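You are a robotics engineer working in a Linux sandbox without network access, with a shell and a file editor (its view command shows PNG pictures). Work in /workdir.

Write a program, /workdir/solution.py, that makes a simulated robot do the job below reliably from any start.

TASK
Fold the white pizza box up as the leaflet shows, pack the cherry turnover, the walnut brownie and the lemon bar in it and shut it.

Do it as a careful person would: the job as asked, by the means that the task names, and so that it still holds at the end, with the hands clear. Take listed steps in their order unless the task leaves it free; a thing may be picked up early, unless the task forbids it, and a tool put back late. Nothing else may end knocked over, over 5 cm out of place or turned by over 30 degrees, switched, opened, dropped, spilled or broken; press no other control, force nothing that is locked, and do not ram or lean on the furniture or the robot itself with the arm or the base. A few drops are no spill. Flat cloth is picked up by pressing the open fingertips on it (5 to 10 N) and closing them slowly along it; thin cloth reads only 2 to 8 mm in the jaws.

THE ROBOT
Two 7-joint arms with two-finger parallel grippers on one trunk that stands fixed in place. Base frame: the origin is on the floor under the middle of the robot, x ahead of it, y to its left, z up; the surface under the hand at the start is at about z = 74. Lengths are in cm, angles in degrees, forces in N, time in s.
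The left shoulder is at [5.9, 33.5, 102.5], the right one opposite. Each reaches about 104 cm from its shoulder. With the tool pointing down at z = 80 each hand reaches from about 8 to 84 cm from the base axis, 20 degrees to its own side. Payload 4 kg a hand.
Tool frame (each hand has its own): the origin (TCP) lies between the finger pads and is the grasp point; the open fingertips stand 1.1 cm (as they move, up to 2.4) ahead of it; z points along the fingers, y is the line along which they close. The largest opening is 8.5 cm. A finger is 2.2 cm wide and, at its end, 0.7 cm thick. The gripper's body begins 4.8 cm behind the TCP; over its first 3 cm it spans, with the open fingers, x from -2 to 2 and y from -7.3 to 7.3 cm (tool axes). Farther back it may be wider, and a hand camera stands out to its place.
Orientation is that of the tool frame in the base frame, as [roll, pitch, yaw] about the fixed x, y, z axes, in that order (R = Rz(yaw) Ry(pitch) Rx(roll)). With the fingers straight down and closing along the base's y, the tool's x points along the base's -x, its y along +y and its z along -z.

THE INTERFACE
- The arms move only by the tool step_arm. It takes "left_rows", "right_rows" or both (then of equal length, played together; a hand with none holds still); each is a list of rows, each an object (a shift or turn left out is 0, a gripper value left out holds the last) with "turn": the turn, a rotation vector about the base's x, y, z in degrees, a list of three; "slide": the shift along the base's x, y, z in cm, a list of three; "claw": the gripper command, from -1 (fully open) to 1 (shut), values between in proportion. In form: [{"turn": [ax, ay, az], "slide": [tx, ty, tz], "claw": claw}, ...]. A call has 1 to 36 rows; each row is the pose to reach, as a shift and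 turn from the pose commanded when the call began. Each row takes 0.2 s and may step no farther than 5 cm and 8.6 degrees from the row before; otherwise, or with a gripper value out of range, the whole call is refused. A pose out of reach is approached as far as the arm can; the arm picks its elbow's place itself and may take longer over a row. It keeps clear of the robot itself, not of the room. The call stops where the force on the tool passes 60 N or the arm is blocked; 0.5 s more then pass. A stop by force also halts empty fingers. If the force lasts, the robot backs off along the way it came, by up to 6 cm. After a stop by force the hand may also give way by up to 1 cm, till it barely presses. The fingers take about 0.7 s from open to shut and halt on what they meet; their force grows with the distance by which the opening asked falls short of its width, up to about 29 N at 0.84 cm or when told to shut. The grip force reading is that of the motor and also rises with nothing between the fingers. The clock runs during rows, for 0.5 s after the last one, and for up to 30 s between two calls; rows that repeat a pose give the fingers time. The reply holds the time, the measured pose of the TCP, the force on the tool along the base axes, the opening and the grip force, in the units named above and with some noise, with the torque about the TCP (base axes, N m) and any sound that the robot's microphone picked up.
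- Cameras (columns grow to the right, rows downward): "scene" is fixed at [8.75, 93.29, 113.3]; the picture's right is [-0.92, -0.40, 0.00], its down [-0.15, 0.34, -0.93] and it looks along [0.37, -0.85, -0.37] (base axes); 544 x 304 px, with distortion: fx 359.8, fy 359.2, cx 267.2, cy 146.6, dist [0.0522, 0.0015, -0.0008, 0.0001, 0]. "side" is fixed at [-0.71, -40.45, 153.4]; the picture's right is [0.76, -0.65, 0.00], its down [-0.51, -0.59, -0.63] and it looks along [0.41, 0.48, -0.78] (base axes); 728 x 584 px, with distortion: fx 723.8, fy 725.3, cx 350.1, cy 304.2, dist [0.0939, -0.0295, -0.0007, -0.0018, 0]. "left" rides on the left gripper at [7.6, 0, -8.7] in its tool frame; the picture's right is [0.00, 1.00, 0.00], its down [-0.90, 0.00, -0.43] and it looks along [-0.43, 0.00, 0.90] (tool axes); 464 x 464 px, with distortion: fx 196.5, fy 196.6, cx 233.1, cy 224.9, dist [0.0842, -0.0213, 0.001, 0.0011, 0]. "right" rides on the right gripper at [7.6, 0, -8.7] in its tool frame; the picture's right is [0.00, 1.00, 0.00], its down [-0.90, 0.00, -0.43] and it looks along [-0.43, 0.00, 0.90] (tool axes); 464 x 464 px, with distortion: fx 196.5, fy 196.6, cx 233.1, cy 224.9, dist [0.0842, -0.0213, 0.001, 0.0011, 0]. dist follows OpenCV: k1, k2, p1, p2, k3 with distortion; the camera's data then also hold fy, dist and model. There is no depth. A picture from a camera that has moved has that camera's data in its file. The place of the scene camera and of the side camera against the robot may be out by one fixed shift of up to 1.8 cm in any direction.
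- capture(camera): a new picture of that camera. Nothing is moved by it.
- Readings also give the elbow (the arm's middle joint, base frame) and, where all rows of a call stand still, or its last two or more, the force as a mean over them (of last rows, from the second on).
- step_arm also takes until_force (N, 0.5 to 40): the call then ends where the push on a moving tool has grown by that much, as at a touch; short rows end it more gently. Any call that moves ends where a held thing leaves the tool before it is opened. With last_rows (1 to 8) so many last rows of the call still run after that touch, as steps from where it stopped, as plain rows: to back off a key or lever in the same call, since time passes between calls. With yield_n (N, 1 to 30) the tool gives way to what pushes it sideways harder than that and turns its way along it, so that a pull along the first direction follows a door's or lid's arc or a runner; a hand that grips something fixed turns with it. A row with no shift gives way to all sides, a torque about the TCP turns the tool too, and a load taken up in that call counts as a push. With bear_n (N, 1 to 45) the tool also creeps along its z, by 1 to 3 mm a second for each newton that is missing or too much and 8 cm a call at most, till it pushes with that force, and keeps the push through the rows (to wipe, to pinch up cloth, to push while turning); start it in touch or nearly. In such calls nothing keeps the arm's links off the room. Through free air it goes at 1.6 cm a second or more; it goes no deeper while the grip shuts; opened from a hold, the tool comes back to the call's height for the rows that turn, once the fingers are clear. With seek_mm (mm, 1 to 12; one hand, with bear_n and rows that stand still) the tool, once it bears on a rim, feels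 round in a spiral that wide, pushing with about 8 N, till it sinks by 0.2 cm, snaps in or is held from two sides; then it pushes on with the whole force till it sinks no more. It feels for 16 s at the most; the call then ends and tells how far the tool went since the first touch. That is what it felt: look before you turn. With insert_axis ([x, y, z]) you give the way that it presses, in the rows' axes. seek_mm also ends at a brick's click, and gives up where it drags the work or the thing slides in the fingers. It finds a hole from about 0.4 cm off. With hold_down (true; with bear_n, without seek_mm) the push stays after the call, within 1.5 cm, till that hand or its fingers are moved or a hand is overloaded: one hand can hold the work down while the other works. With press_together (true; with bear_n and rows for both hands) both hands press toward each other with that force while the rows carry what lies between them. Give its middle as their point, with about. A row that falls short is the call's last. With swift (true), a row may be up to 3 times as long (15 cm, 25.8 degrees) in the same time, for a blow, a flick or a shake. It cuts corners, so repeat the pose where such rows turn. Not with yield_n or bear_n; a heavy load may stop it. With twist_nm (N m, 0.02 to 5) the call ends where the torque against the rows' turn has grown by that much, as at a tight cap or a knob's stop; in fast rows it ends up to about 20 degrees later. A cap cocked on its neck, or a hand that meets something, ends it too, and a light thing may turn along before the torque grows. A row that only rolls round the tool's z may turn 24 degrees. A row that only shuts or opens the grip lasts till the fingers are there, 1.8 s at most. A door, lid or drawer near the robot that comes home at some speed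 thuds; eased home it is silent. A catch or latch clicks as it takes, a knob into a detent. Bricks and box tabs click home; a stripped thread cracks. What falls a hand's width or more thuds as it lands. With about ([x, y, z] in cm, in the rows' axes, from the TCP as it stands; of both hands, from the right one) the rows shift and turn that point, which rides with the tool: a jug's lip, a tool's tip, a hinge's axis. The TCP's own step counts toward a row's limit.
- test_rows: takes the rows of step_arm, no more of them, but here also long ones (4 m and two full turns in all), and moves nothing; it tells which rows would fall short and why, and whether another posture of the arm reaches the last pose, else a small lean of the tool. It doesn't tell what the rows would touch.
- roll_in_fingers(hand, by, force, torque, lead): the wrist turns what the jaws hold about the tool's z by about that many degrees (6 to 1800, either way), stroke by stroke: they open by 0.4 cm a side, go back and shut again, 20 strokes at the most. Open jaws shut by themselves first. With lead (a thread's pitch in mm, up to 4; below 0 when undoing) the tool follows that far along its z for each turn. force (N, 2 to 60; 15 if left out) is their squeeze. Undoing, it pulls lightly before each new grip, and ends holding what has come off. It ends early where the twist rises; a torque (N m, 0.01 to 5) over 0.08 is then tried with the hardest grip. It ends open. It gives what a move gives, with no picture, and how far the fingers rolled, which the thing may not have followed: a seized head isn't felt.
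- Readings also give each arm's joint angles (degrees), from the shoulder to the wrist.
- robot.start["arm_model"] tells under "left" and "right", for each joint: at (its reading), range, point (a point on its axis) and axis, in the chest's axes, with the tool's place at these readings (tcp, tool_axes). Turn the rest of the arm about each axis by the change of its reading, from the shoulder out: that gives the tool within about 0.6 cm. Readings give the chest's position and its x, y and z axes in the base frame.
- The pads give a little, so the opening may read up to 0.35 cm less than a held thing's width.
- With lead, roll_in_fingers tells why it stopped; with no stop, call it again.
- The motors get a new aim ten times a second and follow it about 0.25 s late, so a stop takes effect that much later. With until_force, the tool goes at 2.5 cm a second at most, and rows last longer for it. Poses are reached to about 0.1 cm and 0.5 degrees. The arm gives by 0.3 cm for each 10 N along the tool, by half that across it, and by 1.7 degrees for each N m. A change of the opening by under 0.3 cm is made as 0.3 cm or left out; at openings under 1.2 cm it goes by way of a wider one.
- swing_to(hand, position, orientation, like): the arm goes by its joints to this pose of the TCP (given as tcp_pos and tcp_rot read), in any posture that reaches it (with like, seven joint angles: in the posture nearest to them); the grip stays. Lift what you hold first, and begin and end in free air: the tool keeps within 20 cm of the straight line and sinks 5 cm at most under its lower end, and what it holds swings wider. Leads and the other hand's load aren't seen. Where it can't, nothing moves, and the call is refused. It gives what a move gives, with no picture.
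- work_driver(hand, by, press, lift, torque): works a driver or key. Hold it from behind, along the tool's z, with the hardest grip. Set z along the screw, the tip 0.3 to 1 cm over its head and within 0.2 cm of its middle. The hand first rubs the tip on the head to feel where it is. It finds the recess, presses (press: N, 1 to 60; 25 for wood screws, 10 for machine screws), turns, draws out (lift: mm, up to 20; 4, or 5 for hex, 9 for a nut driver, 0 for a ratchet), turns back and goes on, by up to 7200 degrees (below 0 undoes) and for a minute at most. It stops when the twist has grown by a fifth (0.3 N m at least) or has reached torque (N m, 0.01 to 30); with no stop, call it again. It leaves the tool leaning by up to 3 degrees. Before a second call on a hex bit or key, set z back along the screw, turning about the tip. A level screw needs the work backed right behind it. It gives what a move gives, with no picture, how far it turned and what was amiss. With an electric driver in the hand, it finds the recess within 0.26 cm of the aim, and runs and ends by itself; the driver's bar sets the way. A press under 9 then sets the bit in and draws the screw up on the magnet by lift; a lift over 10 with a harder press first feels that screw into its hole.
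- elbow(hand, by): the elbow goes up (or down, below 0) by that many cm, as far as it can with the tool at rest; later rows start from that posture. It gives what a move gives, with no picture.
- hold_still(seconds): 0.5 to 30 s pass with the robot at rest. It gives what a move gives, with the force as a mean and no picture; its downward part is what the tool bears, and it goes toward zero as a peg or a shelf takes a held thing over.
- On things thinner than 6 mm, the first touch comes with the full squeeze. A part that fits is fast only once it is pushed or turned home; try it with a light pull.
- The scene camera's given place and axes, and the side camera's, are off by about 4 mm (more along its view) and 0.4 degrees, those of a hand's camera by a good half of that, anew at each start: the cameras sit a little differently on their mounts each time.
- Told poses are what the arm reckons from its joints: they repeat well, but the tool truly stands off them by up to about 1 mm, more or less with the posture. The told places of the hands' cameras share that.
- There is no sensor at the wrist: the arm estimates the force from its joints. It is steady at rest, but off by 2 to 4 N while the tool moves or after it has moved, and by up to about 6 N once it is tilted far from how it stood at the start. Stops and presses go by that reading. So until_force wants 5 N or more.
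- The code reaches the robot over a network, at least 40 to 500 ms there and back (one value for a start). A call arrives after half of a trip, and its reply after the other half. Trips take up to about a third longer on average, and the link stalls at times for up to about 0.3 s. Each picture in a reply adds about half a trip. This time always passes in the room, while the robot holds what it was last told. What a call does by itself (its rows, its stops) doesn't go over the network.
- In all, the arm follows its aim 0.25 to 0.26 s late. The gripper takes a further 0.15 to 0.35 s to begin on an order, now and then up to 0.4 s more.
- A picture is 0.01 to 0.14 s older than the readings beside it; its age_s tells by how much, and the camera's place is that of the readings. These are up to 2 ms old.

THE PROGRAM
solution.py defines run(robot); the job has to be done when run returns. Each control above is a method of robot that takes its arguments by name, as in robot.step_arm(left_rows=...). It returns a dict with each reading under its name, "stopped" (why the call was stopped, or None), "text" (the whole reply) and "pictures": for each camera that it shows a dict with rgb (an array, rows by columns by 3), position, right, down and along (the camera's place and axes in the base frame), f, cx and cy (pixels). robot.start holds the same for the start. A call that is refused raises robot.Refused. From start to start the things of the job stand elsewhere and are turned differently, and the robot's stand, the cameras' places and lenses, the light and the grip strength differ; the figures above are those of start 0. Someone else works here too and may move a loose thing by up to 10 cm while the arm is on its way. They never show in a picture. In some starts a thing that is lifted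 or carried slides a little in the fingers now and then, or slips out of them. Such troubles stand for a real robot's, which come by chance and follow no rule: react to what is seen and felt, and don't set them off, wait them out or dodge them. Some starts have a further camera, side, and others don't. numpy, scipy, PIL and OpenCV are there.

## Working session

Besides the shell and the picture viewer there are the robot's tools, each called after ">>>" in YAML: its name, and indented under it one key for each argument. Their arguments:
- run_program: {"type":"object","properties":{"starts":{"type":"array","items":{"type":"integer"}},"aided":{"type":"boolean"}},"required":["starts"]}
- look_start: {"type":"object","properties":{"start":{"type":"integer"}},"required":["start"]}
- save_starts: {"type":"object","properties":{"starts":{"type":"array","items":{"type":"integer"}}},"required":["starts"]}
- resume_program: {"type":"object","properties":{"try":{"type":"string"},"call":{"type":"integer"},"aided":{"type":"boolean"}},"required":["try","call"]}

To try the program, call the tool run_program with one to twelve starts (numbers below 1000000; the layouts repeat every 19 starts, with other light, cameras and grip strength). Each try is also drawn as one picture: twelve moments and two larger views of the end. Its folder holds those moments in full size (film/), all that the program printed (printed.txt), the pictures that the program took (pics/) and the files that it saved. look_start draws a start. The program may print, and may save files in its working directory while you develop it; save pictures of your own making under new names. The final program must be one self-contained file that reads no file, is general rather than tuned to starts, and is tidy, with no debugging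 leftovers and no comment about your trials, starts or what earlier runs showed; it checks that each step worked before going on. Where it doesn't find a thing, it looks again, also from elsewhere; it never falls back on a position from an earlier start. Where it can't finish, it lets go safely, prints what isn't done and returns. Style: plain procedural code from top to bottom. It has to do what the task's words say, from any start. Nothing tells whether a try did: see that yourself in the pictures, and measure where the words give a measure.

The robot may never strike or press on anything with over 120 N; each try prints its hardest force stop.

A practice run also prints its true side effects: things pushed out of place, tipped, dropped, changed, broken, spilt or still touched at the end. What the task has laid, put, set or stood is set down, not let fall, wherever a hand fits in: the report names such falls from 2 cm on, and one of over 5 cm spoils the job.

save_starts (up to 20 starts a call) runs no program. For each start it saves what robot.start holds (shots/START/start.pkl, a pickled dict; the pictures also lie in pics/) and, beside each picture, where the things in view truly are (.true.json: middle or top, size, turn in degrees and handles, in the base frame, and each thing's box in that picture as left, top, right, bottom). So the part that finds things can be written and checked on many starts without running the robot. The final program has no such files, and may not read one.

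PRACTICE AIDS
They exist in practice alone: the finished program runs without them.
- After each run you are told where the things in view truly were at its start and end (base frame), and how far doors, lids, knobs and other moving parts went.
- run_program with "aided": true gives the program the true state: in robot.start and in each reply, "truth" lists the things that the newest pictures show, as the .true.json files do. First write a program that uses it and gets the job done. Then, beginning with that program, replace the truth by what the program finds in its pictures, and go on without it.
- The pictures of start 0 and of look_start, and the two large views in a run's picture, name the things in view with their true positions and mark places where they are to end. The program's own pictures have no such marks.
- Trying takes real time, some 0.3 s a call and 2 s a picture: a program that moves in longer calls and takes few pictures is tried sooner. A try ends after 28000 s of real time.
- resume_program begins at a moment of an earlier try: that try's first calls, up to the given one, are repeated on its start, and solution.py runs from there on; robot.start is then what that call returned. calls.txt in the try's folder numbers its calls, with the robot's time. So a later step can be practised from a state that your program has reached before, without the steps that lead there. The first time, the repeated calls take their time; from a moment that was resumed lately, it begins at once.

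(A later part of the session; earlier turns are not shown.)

View /workdir/dev/scenes.png

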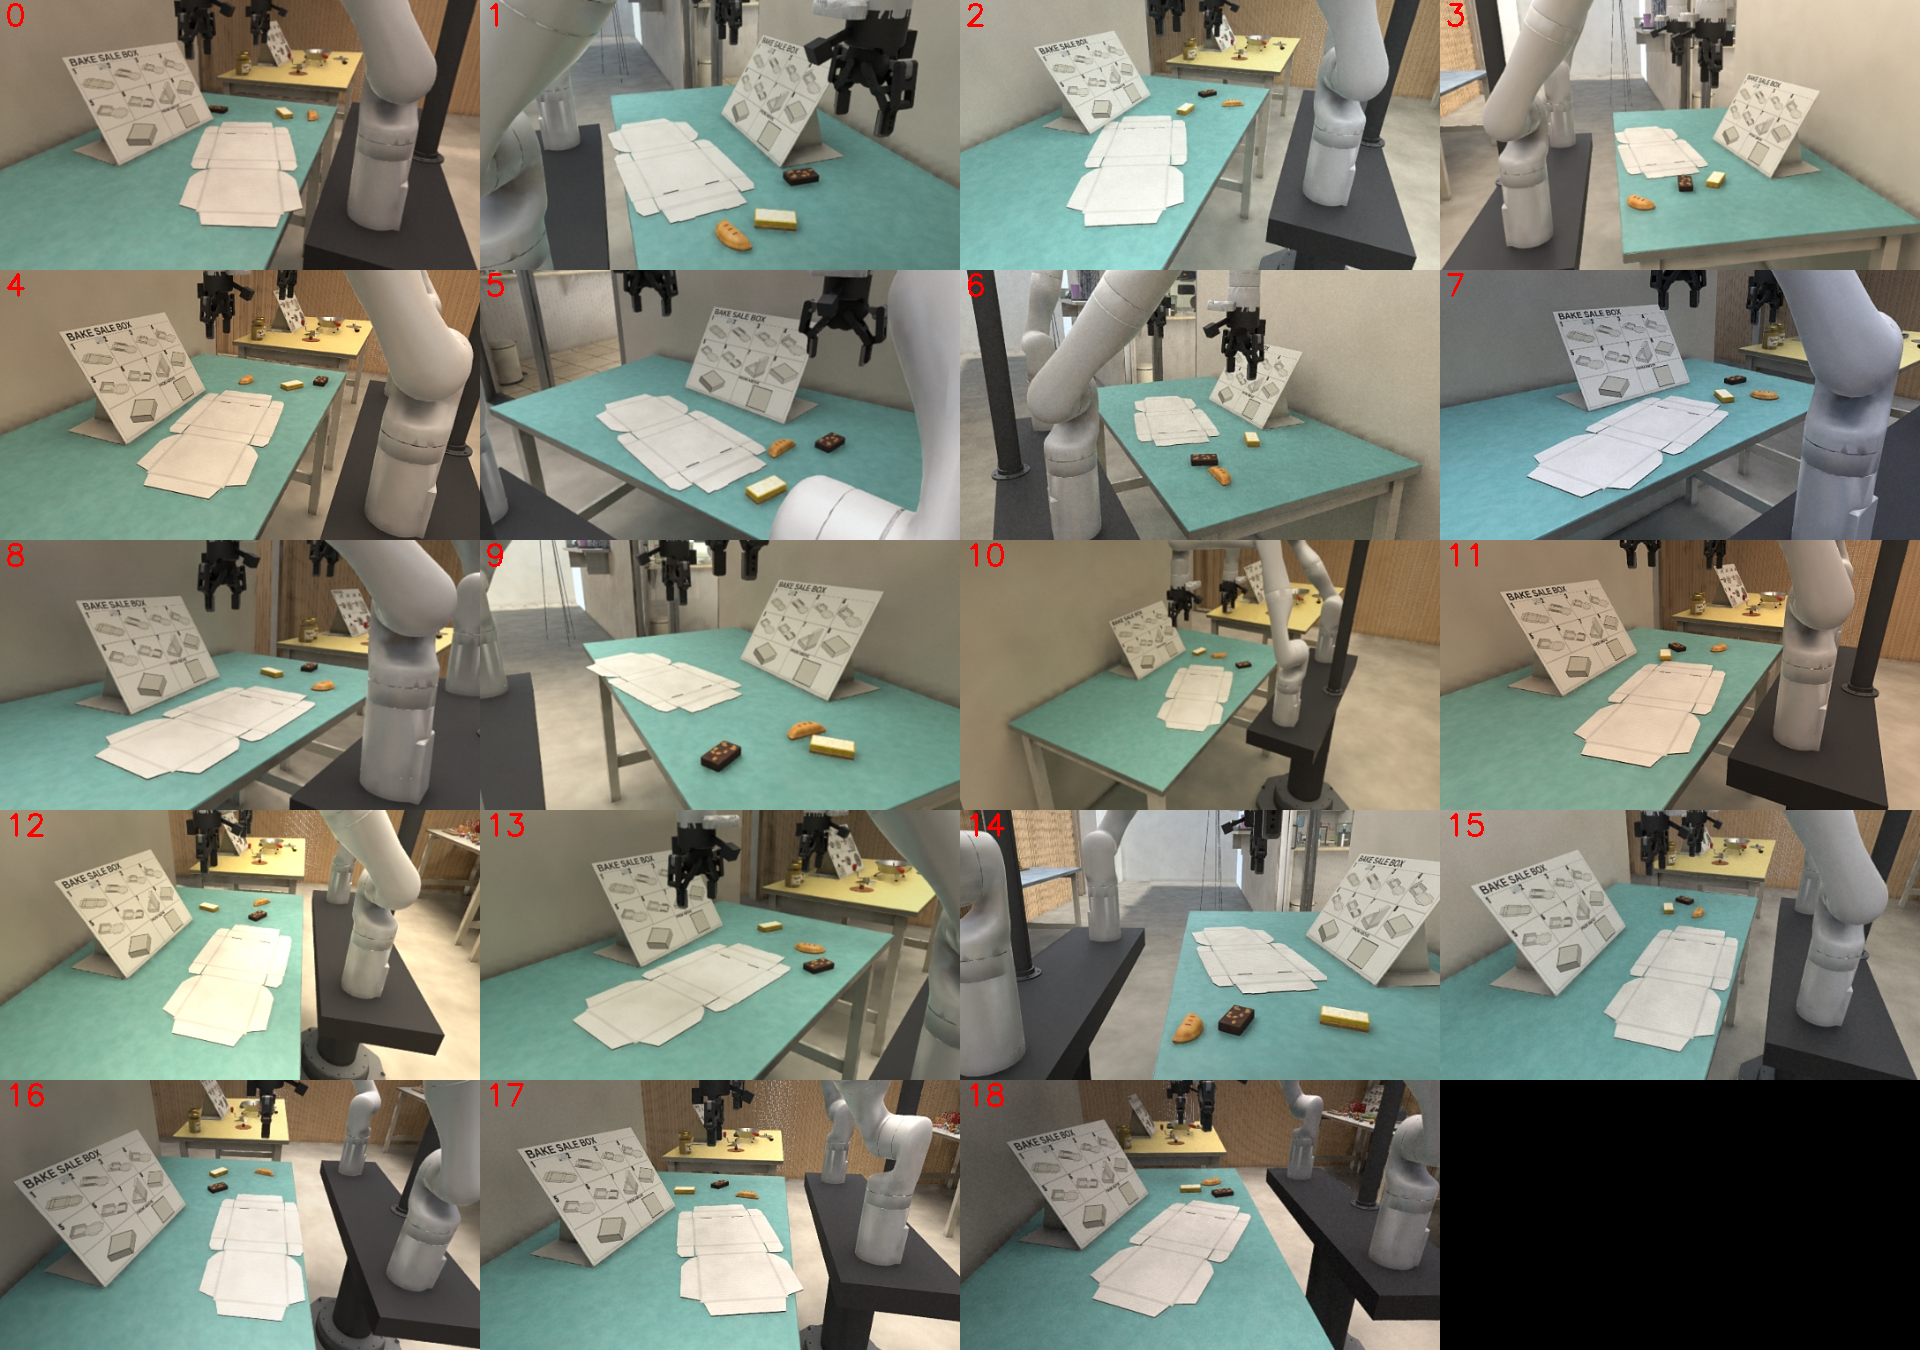

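```bash
cd /workdir; python -c "import mujoco; print(mujoco.__version__)"; python -c "
import cv2,numpy as np
ims=[]
for s in range(19):
    im=cv2.imread(f'shots/{s}/pics/000_side.png'); 
    im=cv2.resize(im,(400,320)); cv2.putText(im,str(s),(5,25),0,1,(0,0,255),2); ims.append(im)
ims.append(ims[0]*0)
cv2.imwrite('dev/sides.png',np.vstack([np.hstack(ims[i:i+5]) for i in range(0,20,5)]))
"
```

```text
3.10.0
```

View /workdir/dev/sides.png

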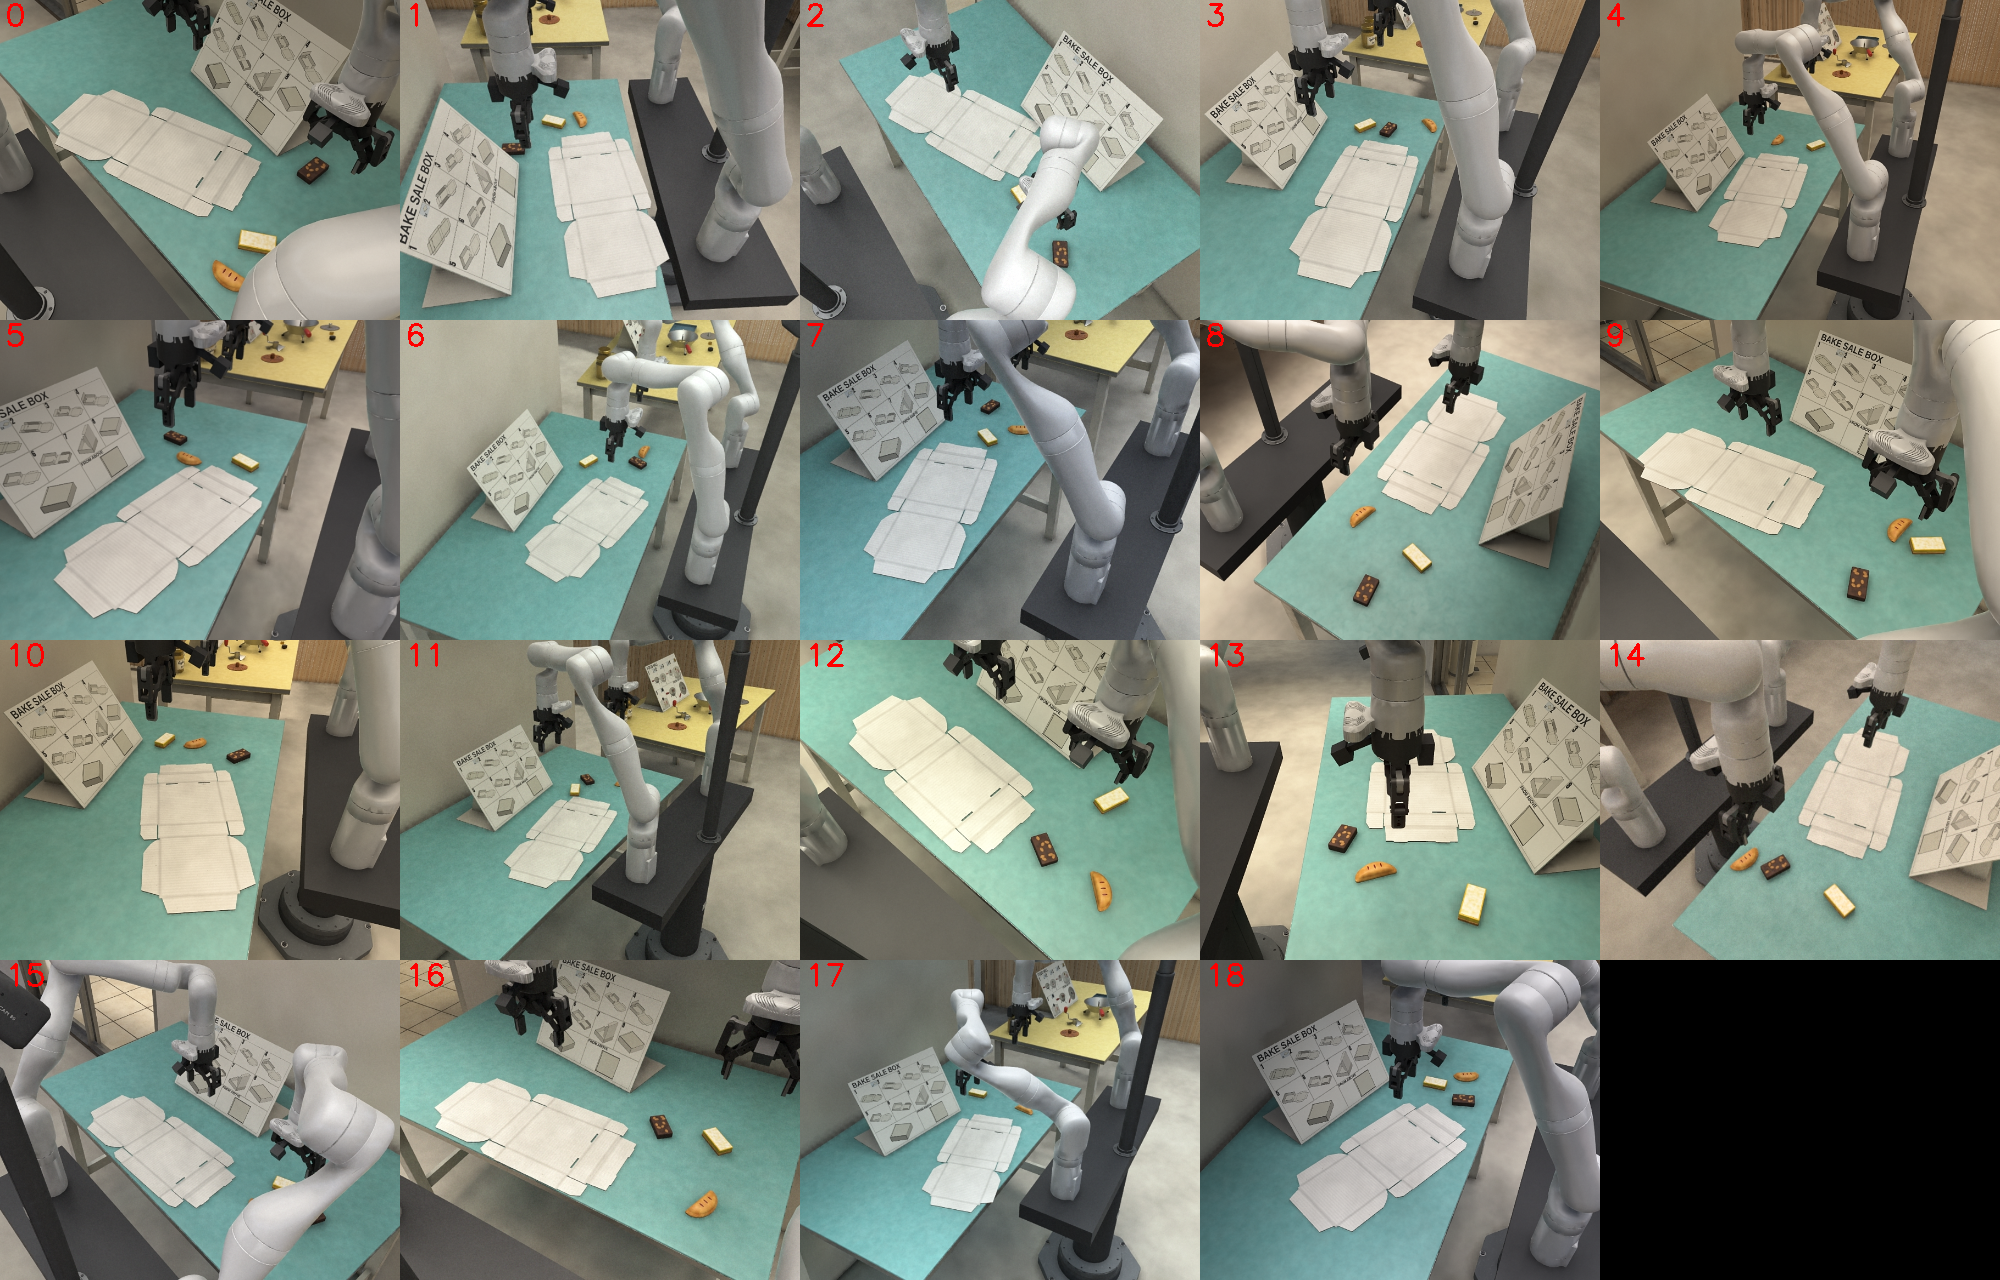

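```bash
cd /workdir; python - <<'E'
import json,glob
T={}
import numpy as np
for s in range(19):
    TT={}
    for f in glob.glob(f'shots/{s}/pics/*.true.json'):
        for t in json.load(open(f))['things']: TT[t['name']]=t
    b=TT['white pizza box']; c=np.array(b['centre'])
    ax=TT['white pizza box back wall']['axis'] if 'white pizza box back wall' in TT else None
    a=np.radians(b['yaw']); R=np.array([[np.cos(a),-np.sin(a),0],[np.sin(a),np.cos(a),0],[0,0,1]])
    for n,t in TT.items():
        if 'moves' in t:
            T.setdefault(n,[]).append(np.r_[R.T@(np.array(t['centre'])-c),R.T@(np.array(t['pivot'])-c),R.T@np.array(t['axis']),(R.T@(np.array(t['handles'][0])-c) if 'handles' in t else np.zeros(3)),t['shut_open']])
np.set_printoptions(precision=2,suppress=True,linewidth=200)
for n,v in T.items(): print(n.ljust(36),len(v),np.mean(v,0))
E
python -c "
import cv2
im=cv2.imread('shots/5/pics/000_side.png')[80:400,0:300]
im2=cv2.imread('shots/18/pics/000_side.png')[50:370,70:370]
import numpy as np
cv2.imwrite('dev/a.png',cv2.resize(np.hstack([im,im2]),None,fx=3,fy=3,interpolation=cv2.INTER_CUBIC))"
```

```text
white pizza box right side           19 [11.56  0.01  0.    9.15  0.01  0.   -0.   -1.    0.    0.    0.    0.   90.    0.  ]
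white pizza box right back ear       19 [11.56 12.03  0.   11.63  9.34  0.    1.   -0.    0.   11.13 14.09  0.   90.    0.  ]
white pizza box back wall            19 [ 0.01 12.09  0.    0.01  9.68  0.    1.   -0.    0.    0.    0.    0.   90.    0.  ]
white pizza box inner wall           18 [  0.   -17.49   0.    -0.01 -15.11   0.    -1.     0.     0.     0.01 -19.05   0.    90.     0.  ]
white pizza box right front ear      14 [ 11.56 -12.24   0.    11.63  -9.29   0.    -1.    -0.     0.    11.13 -14.52   0.    90.     0.  ]
white pizza box wall top             19 [  0.01 -14.8    0.    -0.   -14.45   0.    -1.     0.     0.     0.     0.     0.    90.     0.  ]
white pizza box right lid wing       8 [10.58 23.98  0.    8.69 23.65  0.    0.   -1.    0.   11.9  25.05  0.   90.    0.  ]
white pizza box front wall           18 [ -0.01 -12.05   0.    -0.    -9.64   0.    -1.     0.     0.     0.     0.     0.    90.     0.  ]
white pizza box lid                  14 [ 0.02 23.64  0.    0.02 14.48  0.    1.   -0.    0.    0.    0.    0.   90.    0.  ]
white pizza box left front ear       14 [-11.55 -12.22   0.   -11.62  -9.3    0.    -1.     0.     0.   -10.56 -14.49   0.    90.     0.  ]
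white pizza box left back ear        17 [-11.55  12.05   0.   -11.61   9.34   0.     1.    -0.     0.   -10.58  14.09   0.    90.     0.  ]
white pizza box left side            17 [-11.57   0.01   0.    -9.14   0.02   0.    -0.     1.     0.     0.     0.     0.    90.     0.  ]
white pizza box left lid wing        5 [-10.62  23.97   0.    -8.72  23.63   0.     0.     1.     0.   -11.91  25.04   0.    90.     0.  ]
white pizza box lid flap             1 [-0.12 34.68  0.   -0.09 32.77  0.    1.    0.01  0.   -0.1  35.88  0.   90.    0.  ]
```

View /workdir/dev/a.png

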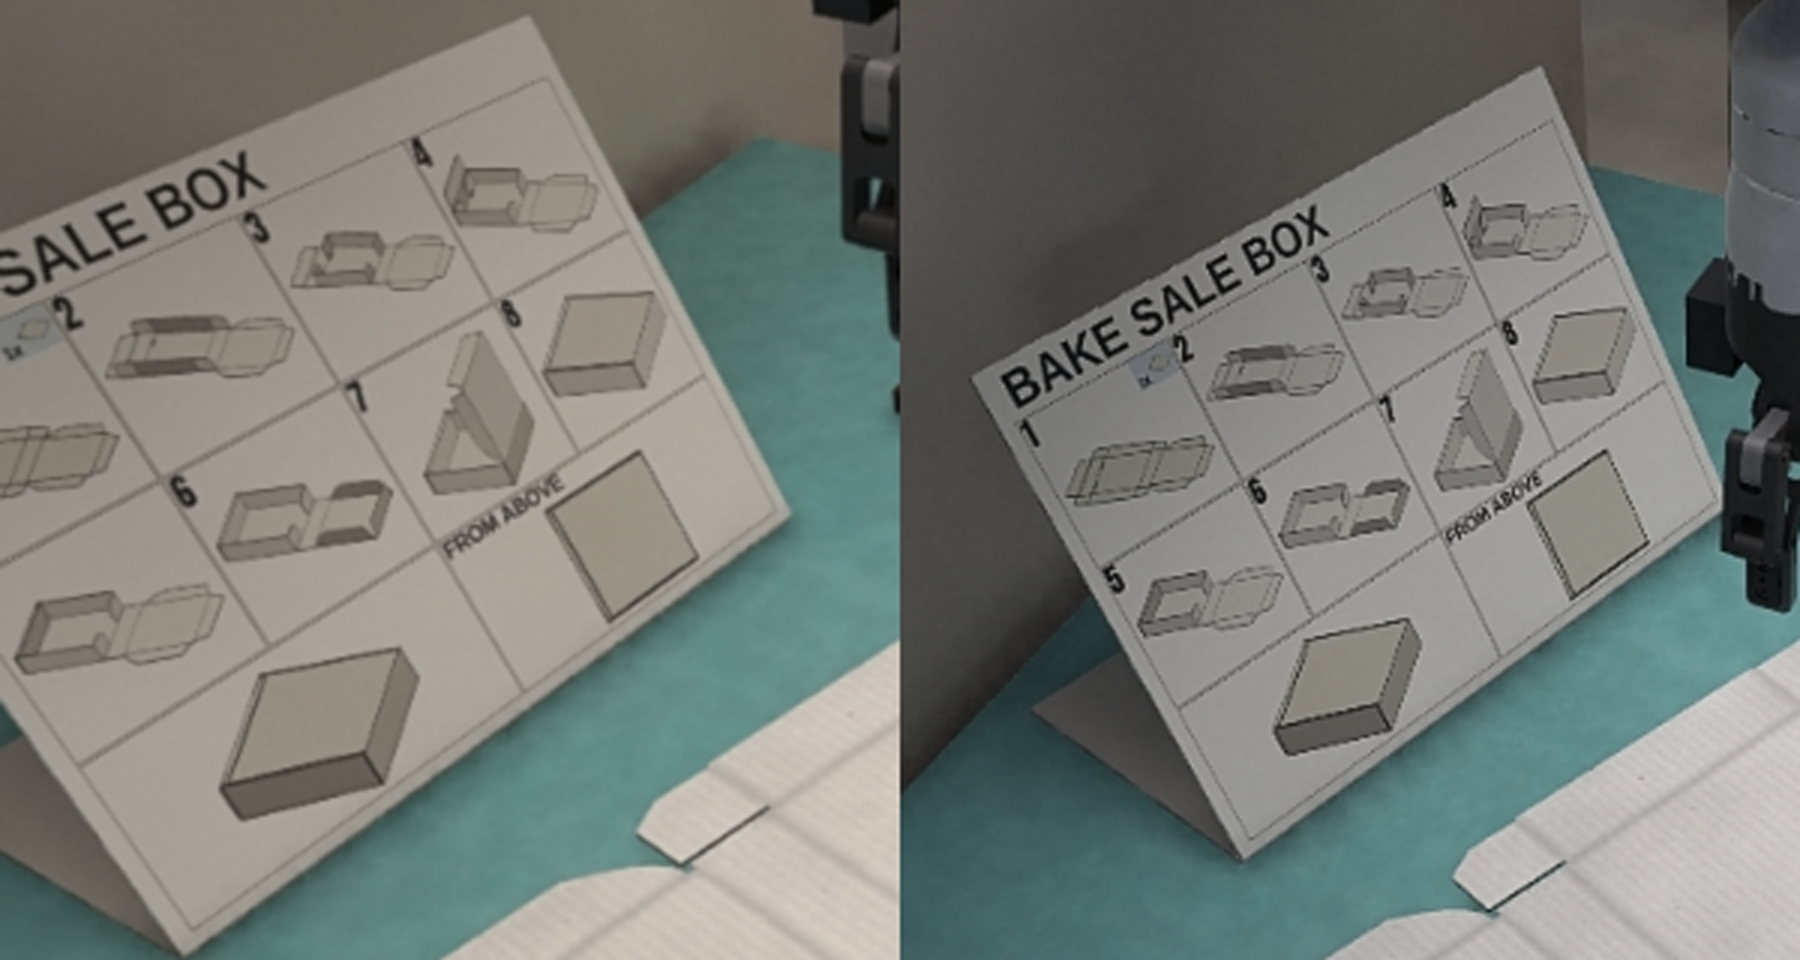

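```bash
cd /workdir; cat > dev/lib0.py <<'E'
import numpy as np, cv2, pickle
from scipy.spatial.transform import Rotation as Rot, Slerp
np.set_printoptions(precision=2, suppress=True, linewidth=200)
HANDS = ("left", "right")
S = {}

def unit(v):
    v = np.asarray(v, float)
    return v / np.linalg.norm(v)

def frame(z, y):
    z = unit(z); y = np.asarray(y, float); y = unit(y - z * (y @ z))
    return np.column_stack([np.cross(y, z), y, z])

def rot(axis, deg):
    return Rot.from_rotvec(unit(axis) * np.radians(deg)).as_matrix()

def init(robot):
    S["robot"] = robot; S["last"] = robot.start; S["truth"] = {}; S["n"] = 0
    note(robot.start)
    for h in HANDS: S[h] = measured(h)

def note(r):
    S["last"] = r
    tr = r.get("truth") or []
    if isinstance(tr, dict): tr = tr.get("things", [])
    for t in tr: S["truth"][t["name"].replace("white pizza box ", "")] = t

def measured(h):
    r = S["last"]
    return np.array(r[h + "_tcp_pos"], float), Rot.from_euler("xyz", r[h + "_tcp_rot"], degrees=True).as_matrix()

def densify(start, way, step, turn):
    out = []; p0, R0 = start
    for w in way:
        p1, R1 = np.asarray(w[0], float), w[1]
        rv = Rot.from_matrix(R1 @ R0.T).as_rotvec()
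        n = max(1, int(np.ceil(max(np.linalg.norm(p1 - p0) / step, np.degrees(np.linalg.norm(rv)) / turn))))
        for k in range(1, n + 1):
            out.append((p0 + (p1 - p0) * k / n, Rot.from_rotvec(rv * k / n).as_matrix() @ R0, w[2] if len(w) > 2 else None))
        p0, R0 = p1, R1
    return out

def go(left=None, right=None, step=4.0, turn=8.0, **kw):
    paths = {h: densify(S[h], w, step, turn) for h, w in (("left", left), ("right", right)) if w}
    n = max(len(p) for p in paths.values())
    for p in paths.values(): p += [p[-1]] * (n - len(p))
    for i in range(0, n, 36):
        args = {}
        for h, path in paths.items():
            p0, R0 = S[h]; rows = []
            for p, R, c in path[i:i + 36]:
                row = {"slide": (p - p0).tolist(), "turn": np.degrees(Rot.from_matrix(R @ R0.T).as_rotvec()).tolist()}
                if c is not None: row["claw"] = float(c)
                rows.append(row)
            args[h + "_rows"] = rows
        r = S["robot"].step_arm(**args, **kw); note(r); S["n"] += 1
        for h, path in paths.items():
            S[h] = measured(h) if (r["stopped"] or kw) else path[i:i + 36][-1][:2]
        if r["stopped"]:
            print("STOP", r["stopped"]); break
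    return r

def cap(cam, name=None):
    r = S["robot"].capture(camera=cam); S["n"] += 1
    tr = r.get("truth") or []
    if isinstance(tr, dict): tr = tr.get("things", [])
    for t in tr: S["truth"][t["name"].replace("white pizza box ", "")] = t
    pic = r["pictures"][cam]
    if name: pickle.dump(pic, open(name + ".pkl", "wb"))
    return pic

DOWN = frame([0, 0, -1], [0, 1, 0])
E
cat > dev/e1.py <<'E'
def run(robot):
    init(robot)
    print(type(robot.start["truth"]), str(robot.start["truth"])[:300])
    b = S["truth"]["white pizza box"]; c = np.array(b["centre"]); B = rot([0,0,1], b["yaw"])
    def look(h, pt, dist, yaw, name):
        # camera straight above pt
        R = rot([0,0,1], yaw) @ DOWN
        R = R @ rot([0,1,0], 25.5)
        p = pt + [0,0,dist] - R @ np.array([7.6,0,-8.7])
        r = go(**{h: [(p, R)]}); 
        cap(h, name); return r
    r = look("left", c + B @ [0,8,0], 34, b["yaw"], "all")
    print(r["text"]); print(r.keys(), r["pictures"].keys())
    look("left", c + B @ [0,-11,0], 19, b["yaw"], "front")
    look("left", c + B @ [0,8,0], 19, b["yaw"], "mid")
    look("left", c + B @ [0,25,0], 19, b["yaw"], "lid")
    look("left", c + B @ [7,-13,0], 15, b["yaw"], "fr")
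    look("left", c + B @ [7,12,0], 15, b["yaw"], "br")
    # leaflet
    lf = S["truth"]["box leaflet"]; L = np.array(lf["centre"])
    Lf = rot([0,0,1], lf["yaw"] + 90)
    for i, (dy, dz) in enumerate([(0,0),(11,4),(-11,4)]):
        R = Lf @ frame([np.cos(np.radians(15)),0,-np.sin(np.radians(15))],[0,-1,0])
        R = Lf @ rot([0,1,0], -60) @ DOWN
        cam = L + Lf @ [-26 if i == 0 else -20, dy, 8+dz]
        go(left=[(S["left"][0]*[1,1,0]+[0,0,100], S["left"][1]), (cam - R @ np.array([7.6,0,-8.7]), R)])
        cap("left", "leaf%d" % i)
E
cat dev/lib0.py dev/e1.py > solution.py
```

```text
(no output)
```

```bash
cd /workdir; sed -i 's/rot(\[0,1,0\], -60)/rot([0,1,0], -42)/' dev/e1.py; cat dev/lib0.py dev/e1.py > solution.py
```

```text
(no output)
```

>>> run_program:
  starts: [4]
  aided: true

```text
start 4: the program ran to its end; ended at 21 s after 18 calls; force stops 0; side effects: none; picture: runs/002_start4/film.png
truly, at the start (base frame, cm): white pizza box middle [50.2, 8.8, 74.1], turned 9.0 degrees; cherry turnover middle [58.8, -22.2, 75.0], turned 87.0 degrees; white pizza box inside top [50.2, 9.0, 74.3], turned 9.0 degrees; walnut brownie middle [32.9, -33.4, 74.9], turned 89.0 degrees; lemon bar middle [41.3, -23.5, 75.0], turned -123.0 degrees; white pizza box right side middle [61.6, 10.7, 74.1], turned to 0.0 degrees (shut 90.0, open 0.0); white pizza box back wall middle [48.3, 20.7, 74.1], turned to -0.0 degrees (shut 90.0, open 0.0); white pizza box right back ear middle [59.7, 22.5, 74.1], turned to 0.0 degrees (shut 90.0, open 0.0); box leaflet middle [76.5, 15.7, 87.3], turned -86.0 degrees; white pizza box front wall middle [52.1, -3.1, 74.1], turned to -0.0 degrees (shut 90.0, open 0.0); white pizza box left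 side middle [38.8, 7.0, 74.1], turned to 0.0 degrees (shut 90.0, open 0.0); white pizza box right front ear middle [63.6, -1.4, 74.1], turned to -0.0 degrees (shut 90.0, open 0.0); white pizza box wall top middle [52.6, -5.8, 74.1], turned to -0.0 degrees (shut 90.0, open 0.0); white pizza box left back ear middle [36.9, 18.8, 74.1], turned to 0.0 degrees (shut 90.0, open 0.0); white pizza box inner wall middle [53.0, -8.5, 74.1], turned to 0.0 degrees (shut 90.0, open 0.0); white pizza box left front ear middle [40.8, -5.1, 74.1], turned to -0.0 degrees (shut 90.0, open 0.0)
truly, at the end (base frame, cm): white pizza box middle [50.2, 8.8, 74.1], turned 9.0 degrees; cherry turnover middle [58.8, -22.2, 75.0], turned 87.0 degrees; white pizza box inside top [50.2, 9.0, 74.3], turned 9.0 degrees; walnut brownie middle [32.9, -33.4, 74.9], turned 89.0 degrees; lemon bar middle [41.3, -23.5, 75.0], turned -123.0 degrees; box leaflet middle [76.5, 15.7, 87.3], turned -86.0 degrees; white pizza box right side middle [61.6, 10.7, 74.1], turned to 0.0 degrees (shut 90.0, open 0.0); white pizza box right front ear middle [63.6, -1.4, 74.1], turned to -0.0 degrees (shut 90.0, open 0.0); white pizza box right back ear middle [59.7, 22.5, 74.1], turned to 0.0 degrees (shut 90.0, open 0.0); white pizza box front wall middle [52.1, -3.1, 74.1], turned to -0.0 degrees (shut 90.0, open 0.0); white pizza box wall top middle [52.6, -5.8, 74.1], turned to -0.0 degrees (shut 90.0, open 0.0); white pizza box inner wall middle [53.0, -8.5, 74.1], turned to 0.0 degrees (shut 90.0, open 0.0); white pizza box back wall middle [48.3, 20.7, 74.1], turned to -0.0 degrees (shut 90.0, open 0.0); white pizza box right lid wing middle [56.8, 34.2, 74.1], turned to 0.0 degrees (shut 90.0, open 0.0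); white pizza box left side middle [38.8, 7.0, 74.1], turned to 0.0 degrees (shut 90.0, open 0.0); white pizza box left front ear middle [40.8, -5.1, 74.1], turned to -0.0 degrees (shut 90.0, open 0.0)
truly, parts that move: white pizza box right side turns from 90 (shut) to 0 (open) degrees: 0 at the start, 0 to 0 on the way, 0 at the end; white pizza box back wall turns from 90 (shut) to 0 (open) degrees: -0 at the start, -0 to -0 on the way, -0 at the end; white pizza box right back ear turns from 90 (shut) to 0 (open) degrees: 0 at the start, 0 to 0 on the way, 0 at the end; white pizza box front wall turns from 90 (shut) to 0 (open) degrees: -0 at the start, -0 to -0 on the way, -0 at the end; white pizza box left side turns from 90 (shut) to 0 (open) degrees: 0 at the start, 0 to 0 on the way, 0 at the end; white pizza box right front ear turns from 90 (shut) to 0 (open) degrees: -0 at the start, -0 to -0 on the way, -0 at the end; white pizza box wall top turns from 90 (shut) to 0 (open) degrees: -0 at the start, -0 to -0 on the way, -0 at the end; white pizza box left back ear turns from 90 (shut) to 0 (open) degrees: 0 at the start, 0 to 0 on the way, 0 at the end
<class 'list'> [{'name': 'white pizza box', 'centre': [50.2, 8.8, 74.1], 'size': [18.3, 19.3, 0.3], 'yaw': 9.0, 'tilt': 0, 'foot_top_z': [74.0, 74.3]}, {'name': 'cherry turnover', 'centre': [58.8, -22.2, 75.0], 'size': [9.2, 3.8, 2.0], 'yaw': 87.0, 'tilt': 0, 'foot_top_z': [74.0, 76.0]}, {'name': 'white pizza box 
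time_s: 1.6
left_tcp_pos: [52.06, 17.15, 96.96]
left_tcp_rot: [-179.7, -25.6, -171.0]
left_force: [0.7, -1.3, 0.1]
left_wrist_torque: [0.19, -0.01, 0.0]
left_gripper_width: 8.51
left_finger_force: 0.2
left_joint angles: [1.1, 48.7, -28.5, 56.4, 7.0, 100.5, 146.0]
left_elbow: [37.4, 32.99, 130.5]
right_tcp_pos: [47.06, -27.04, 106.05]
right_tcp_rot: [-179.9, 0.1, -179.8]
right_force: [0.1, -0.4, 0.2]
right_wrist_torque: [0.25, -0.01, 0.01]
right_gripper_width: 8.51
right_finger_force: 0.1
right_joint angles: [-37.7, 33.8, -78.9, 85.2, 33.2, 87.9, 139.9]
right_elbow: [23.51, -47.8, 137.8]
left joints allow a turn about the tool's z of: [60.0, -360.0]
chest position: [0.01, 0.01, 102.49]
chest axes: [[1.0, 0.0, 0.0], [0.0, 1.0, 0.0], [0.0, 0.0, 1.0]]
dict_keys(['stopped', 'text', 'time_s', 'left_tcp_pos', 'left_tcp_rot', 'left_force', 'left_wrist_torque', 'left_gripper_width', 'left_finger_force', 'left_joint angles', 'left_elbow', 'right_tcp_pos', 'right_tcp_rot', 'right_force', 'right_wrist_torque', 'right_gripper_width', 'right_finger_force', 'right_joint angles', 'right_elbow', "left joints allow a turn about the tool's z of", 'chest position', 'chest axes', 'truth', 'pictures']) dict_keys([])
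```

```bash
cd /workdir; ls -R runs/002_start4 | head -60; cat runs/002_start4/calls.txt | cut -c1-200; cat >> dev/util.py <<'E'
import cv2,numpy as np,glob,pickle,json,sys
def montage(files,out,cols=3,scale=1.0,labels=True):
    ims=[]
    for f in files:
        im=cv2.imread(f) if isinstance(f,str) else f
        im=cv2.resize(im,None,fx=scale,fy=scale,interpolation=cv2.INTER_CUBIC if scale>1 else cv2.INTER_AREA)
        if labels and isinstance(f,str): cv2.putText(im,f.split('/')[-1][:-4],(4,16),0,0.55,(0,0,255),2)
        ims.append(im)
    H=max(i.shape[0] for i in ims);W=max(i.shape[1] for i in ims)
    ims=[cv2.copyMakeBorder(i,0,H-i.shape[0],0,W-i.shape[1],0) for i in ims]
    while len(ims)%cols: ims.append(ims[0]*0)
    cv2.imwrite(out,np.vstack([np.hstack(ims[i:i+cols]) for i in range(0,len(ims),cols)]))
E
cd dev; python -c "
from util import *
f=sorted(glob.glob('../runs/002_start4/pics/*left.png')); print(f)
montage(f[-9:-3],'a.png',3,1.3); montage(f[-3:],'b.png',3,1.4)"
```

```text
runs/002_start4:
all.pkl
br.pkl
calls.txt
film
film.png
fr.pkl
front.pkl
leaf0.pkl
leaf1.pkl
leaf2.pkl
lid.pkl
mid.pkl
pics
printed.txt
solution.py

runs/002_start4/film:
00_0s.png
01_0s.png
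02_5s.png
03_5s.png
04_5s.png
05_12s.png
06_12s.png
07_18s.png
08_18s.png
09_18s.png
10_21s.png
11_21s.png

runs/002_start4/pics:
000_left.json
000_left.png
000_right.json
000_right.png
000_scene.json
000_scene.png
000_side.json
000_side.png
002_left.json
002_left.png
004_left.json
004_left.png
007_left.json
007_left.png
009_left.json
009_left.png
011_left.json
011_left.png
014_left.json
014_left.png
016_left.json
016_left.png
019_left.json
019_left.png
021_left.json
021_left.png
1 1.6 s step_arm
2 1.6 s capture
3 3.6 s step_arm
4 3.7 s capture
5 5.3 s step_arm
6 5.3 s capture
7 6.9 s step_arm
8 7.0 s capture
9 9.8 s step_arm
10 9.9 s capture
11 12.3 s step_arm
12 12.3 s capture
13 16.5 s step_arm
14 16.5 s capture
15 18.4 s step_arm
16 18.4 s capture
17 20.4 s step_arm
18 20.5 s capture
['../runs/002_start4/pics/000_left.png', '../runs/002_start4/pics/002_left.png', '../runs/002_start4/pics/004_left.png', '../runs/002_start4/pics/007_left.png', '../runs/002_start4/pics/009_left.png', '../runs/002_start4/pics/011_left.png', '../runs/002_start4/pics/014_left.png', '../runs/002_start4/pics/016_left.png', '../runs/002_start4/pics/019_left.png', '../runs/002_start4/pics/021_left.png']
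```

View /workdir/dev/a.png

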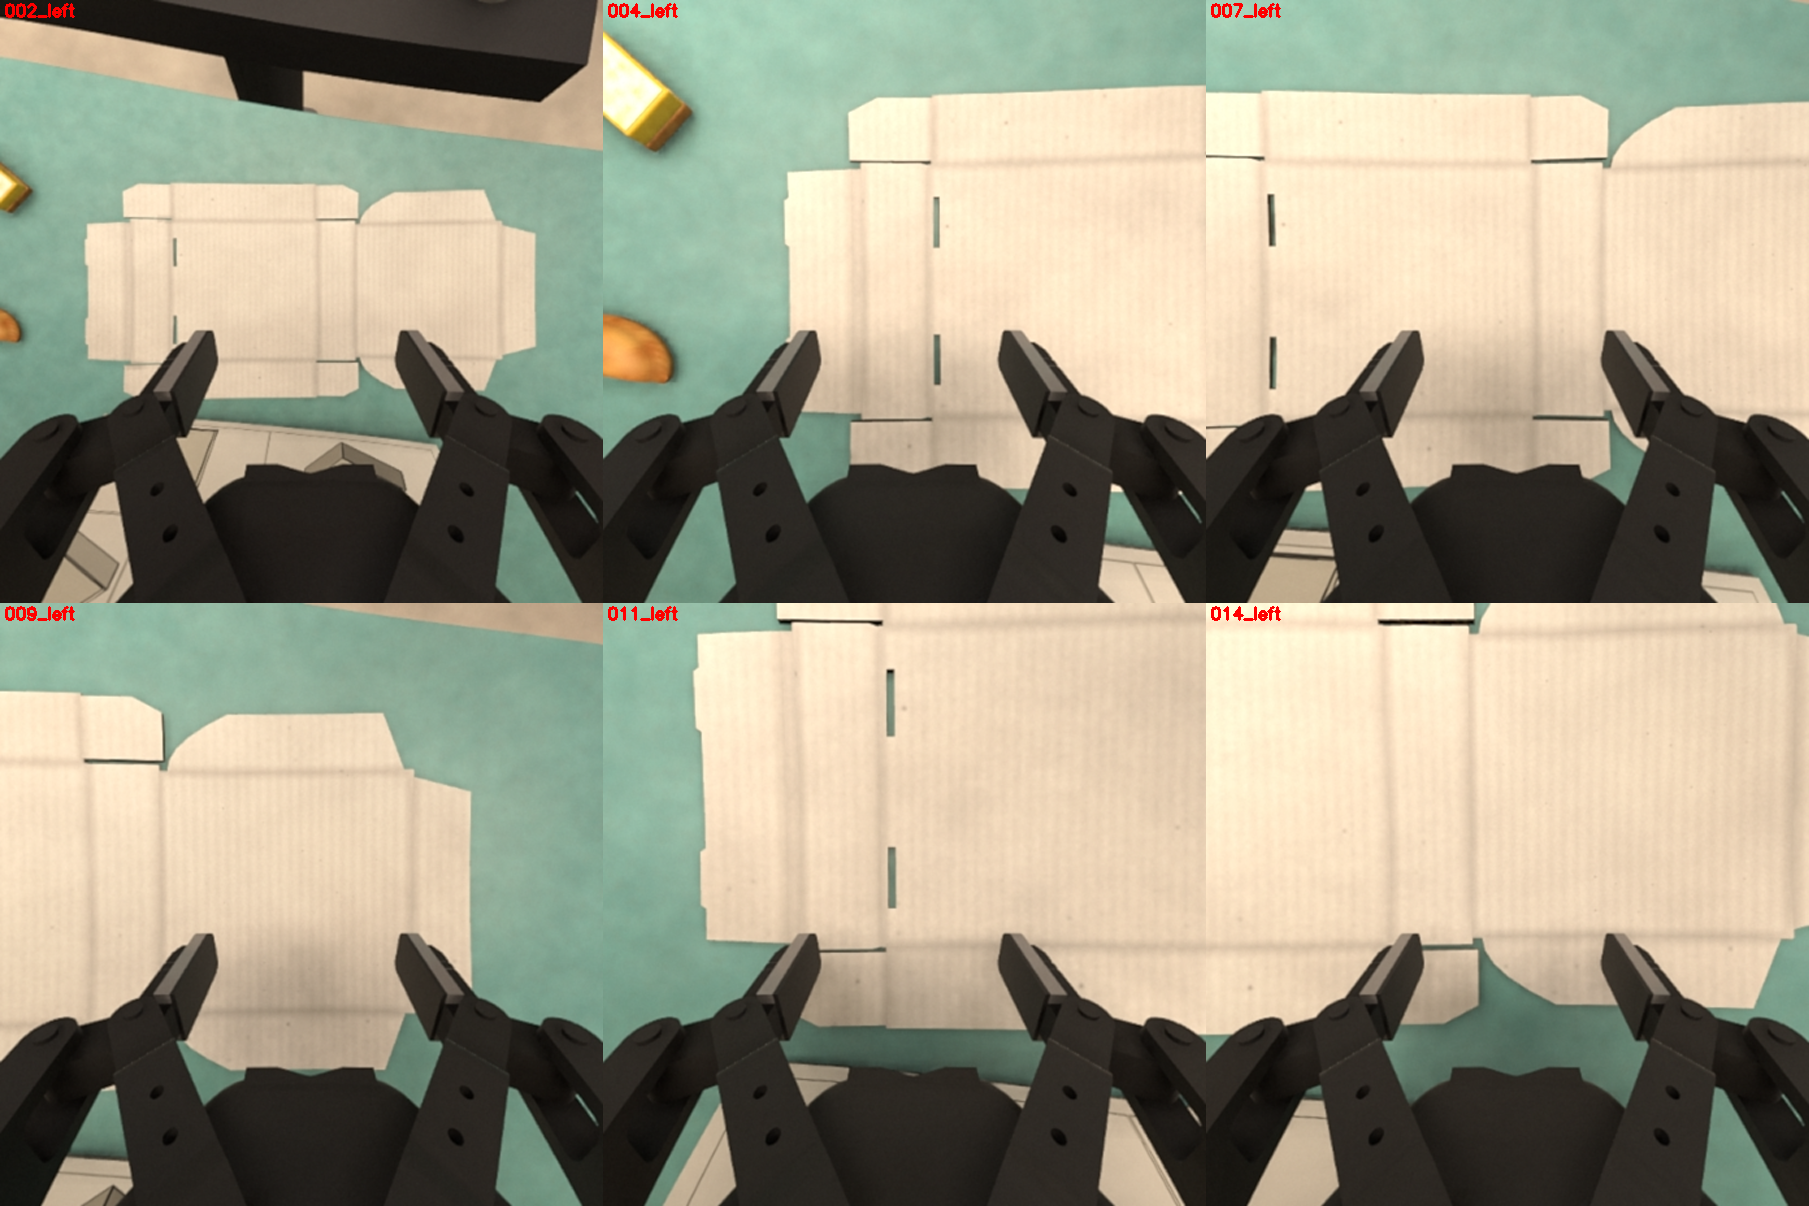

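View /workdir/dev/b.png

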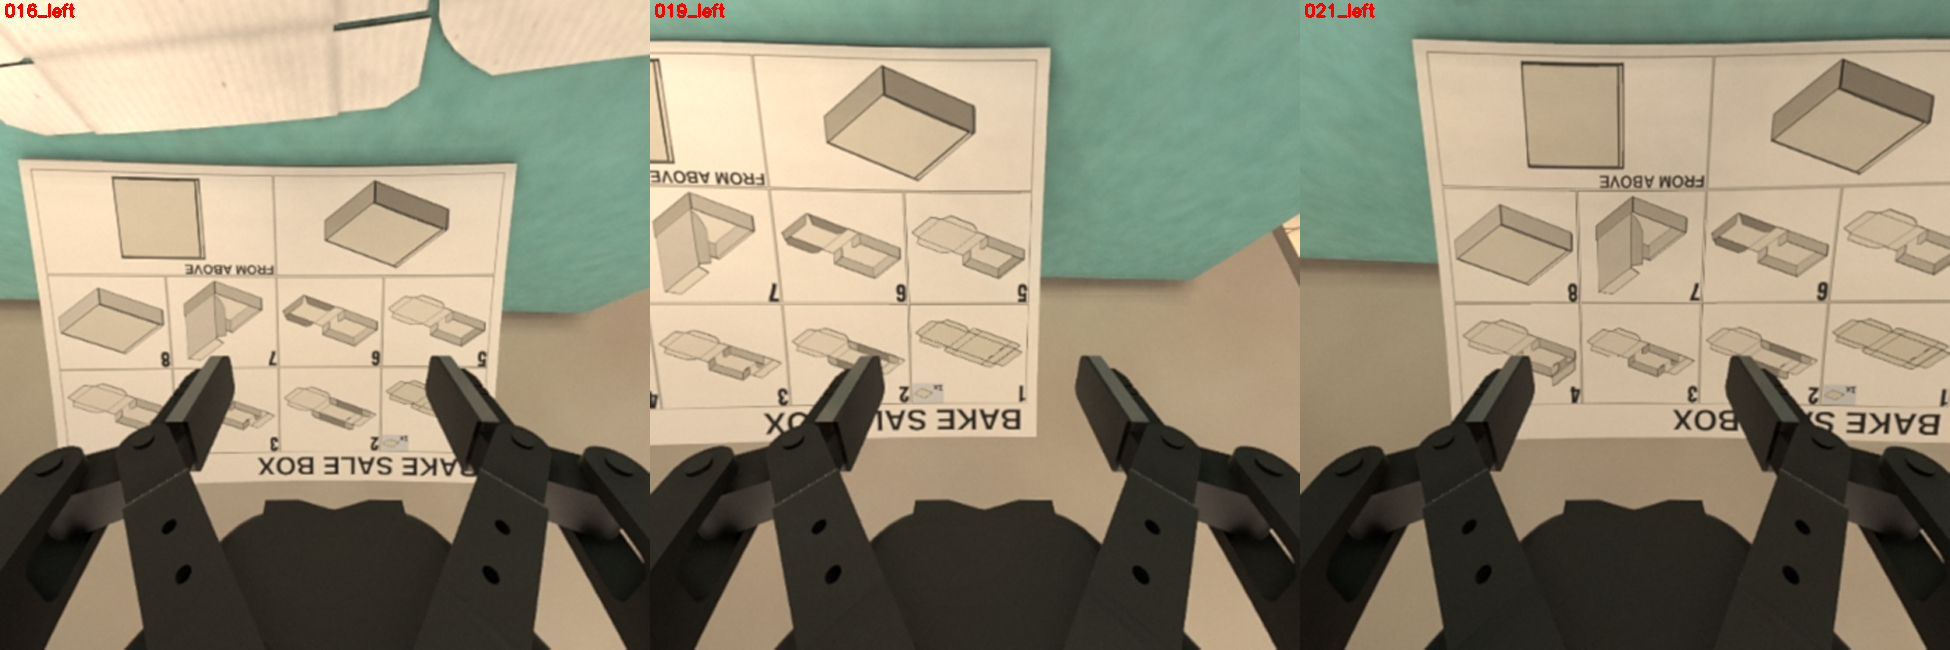

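```bash
cd /workdir/dev; cat >> util.py <<'E'
def project(pic,P):
    P=np.asarray(P,float); d=P-np.asarray(pic['position'])
    z=d@np.asarray(pic['along']); x=d@np.asarray(pic['right'])/z; y=d@np.asarray(pic['down'])/z
    k1,k2,p1,p2,k3=pic['dist']; r2=x*x+y*y; g=1+k1*r2+k2*r2*r2+k3*r2**3
    u=x*g+2*p1*x*y+p2*(r2+2*x*x); v=y*g+p1*(r2+2*y*y)+2*p2*x*y
    uv=np.stack([pic['f']*u+pic['cx'],pic['fy']*v+pic['cy']],-1)
    uv[(z<=0)|(r2>2.6)]=-1e4
    return uv
def ortho(pic,c,yaw,xr,yr,res,z):
    a=np.radians(yaw); xs=np.arange(xr[0],xr[1],res); ys=np.arange(yr[0],yr[1],res)
    X,Y=np.meshgrid(xs,ys,indexing='ij')
    P=np.stack([c[0]+X*np.cos(a)-Y*np.sin(a),c[1]+X*np.sin(a)+Y*np.cos(a),X*0+z],-1)
    uv=project(pic,P).astype(np.float32)
    return cv2.remap(pic['rgb'][...,::-1].copy(),uv[...,0],uv[...,1],cv2.INTER_CUBIC)
def loadpic(png):
    p=json.load(open(png[:-4]+'.json')); p['rgb']=cv2.imread(png)[...,::-1].copy(); return p
E
python - <<'E'
from util import *
res=0.03
out=[]
for n,yr in (('front',(-22,-4)),('mid',(-4,18)),('lid',(18,38))):
    p=pickle.load(open(f'../runs/002_start4/{n}.pkl','rb'))
    out.append(ortho(p,[50.2,8.8],9,(-16,2),yr,res,74.3))
im=np.hstack(out)
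for x in range(-16,2):
    v=int((x+16)/res); cv2.line(im,(0,v),(im.shape[1],v),(255,0,0) if x%5==0 else (200,160,160),1); cv2.putText(im,str(x),(0,v),0,0.4,(0,0,255))
for y in range(-22,38):
    u=int((y+22)/res); cv2.line(im,(u,0),(u,im.shape[0]),(255,0,0) if y%5==0 else (200,160,160),1); cv2.putText(im,str(y),(u,12),0,0.4,(0,0,255))
cv2.imwrite('a.png',im)
E
```

```text
(no output)
```

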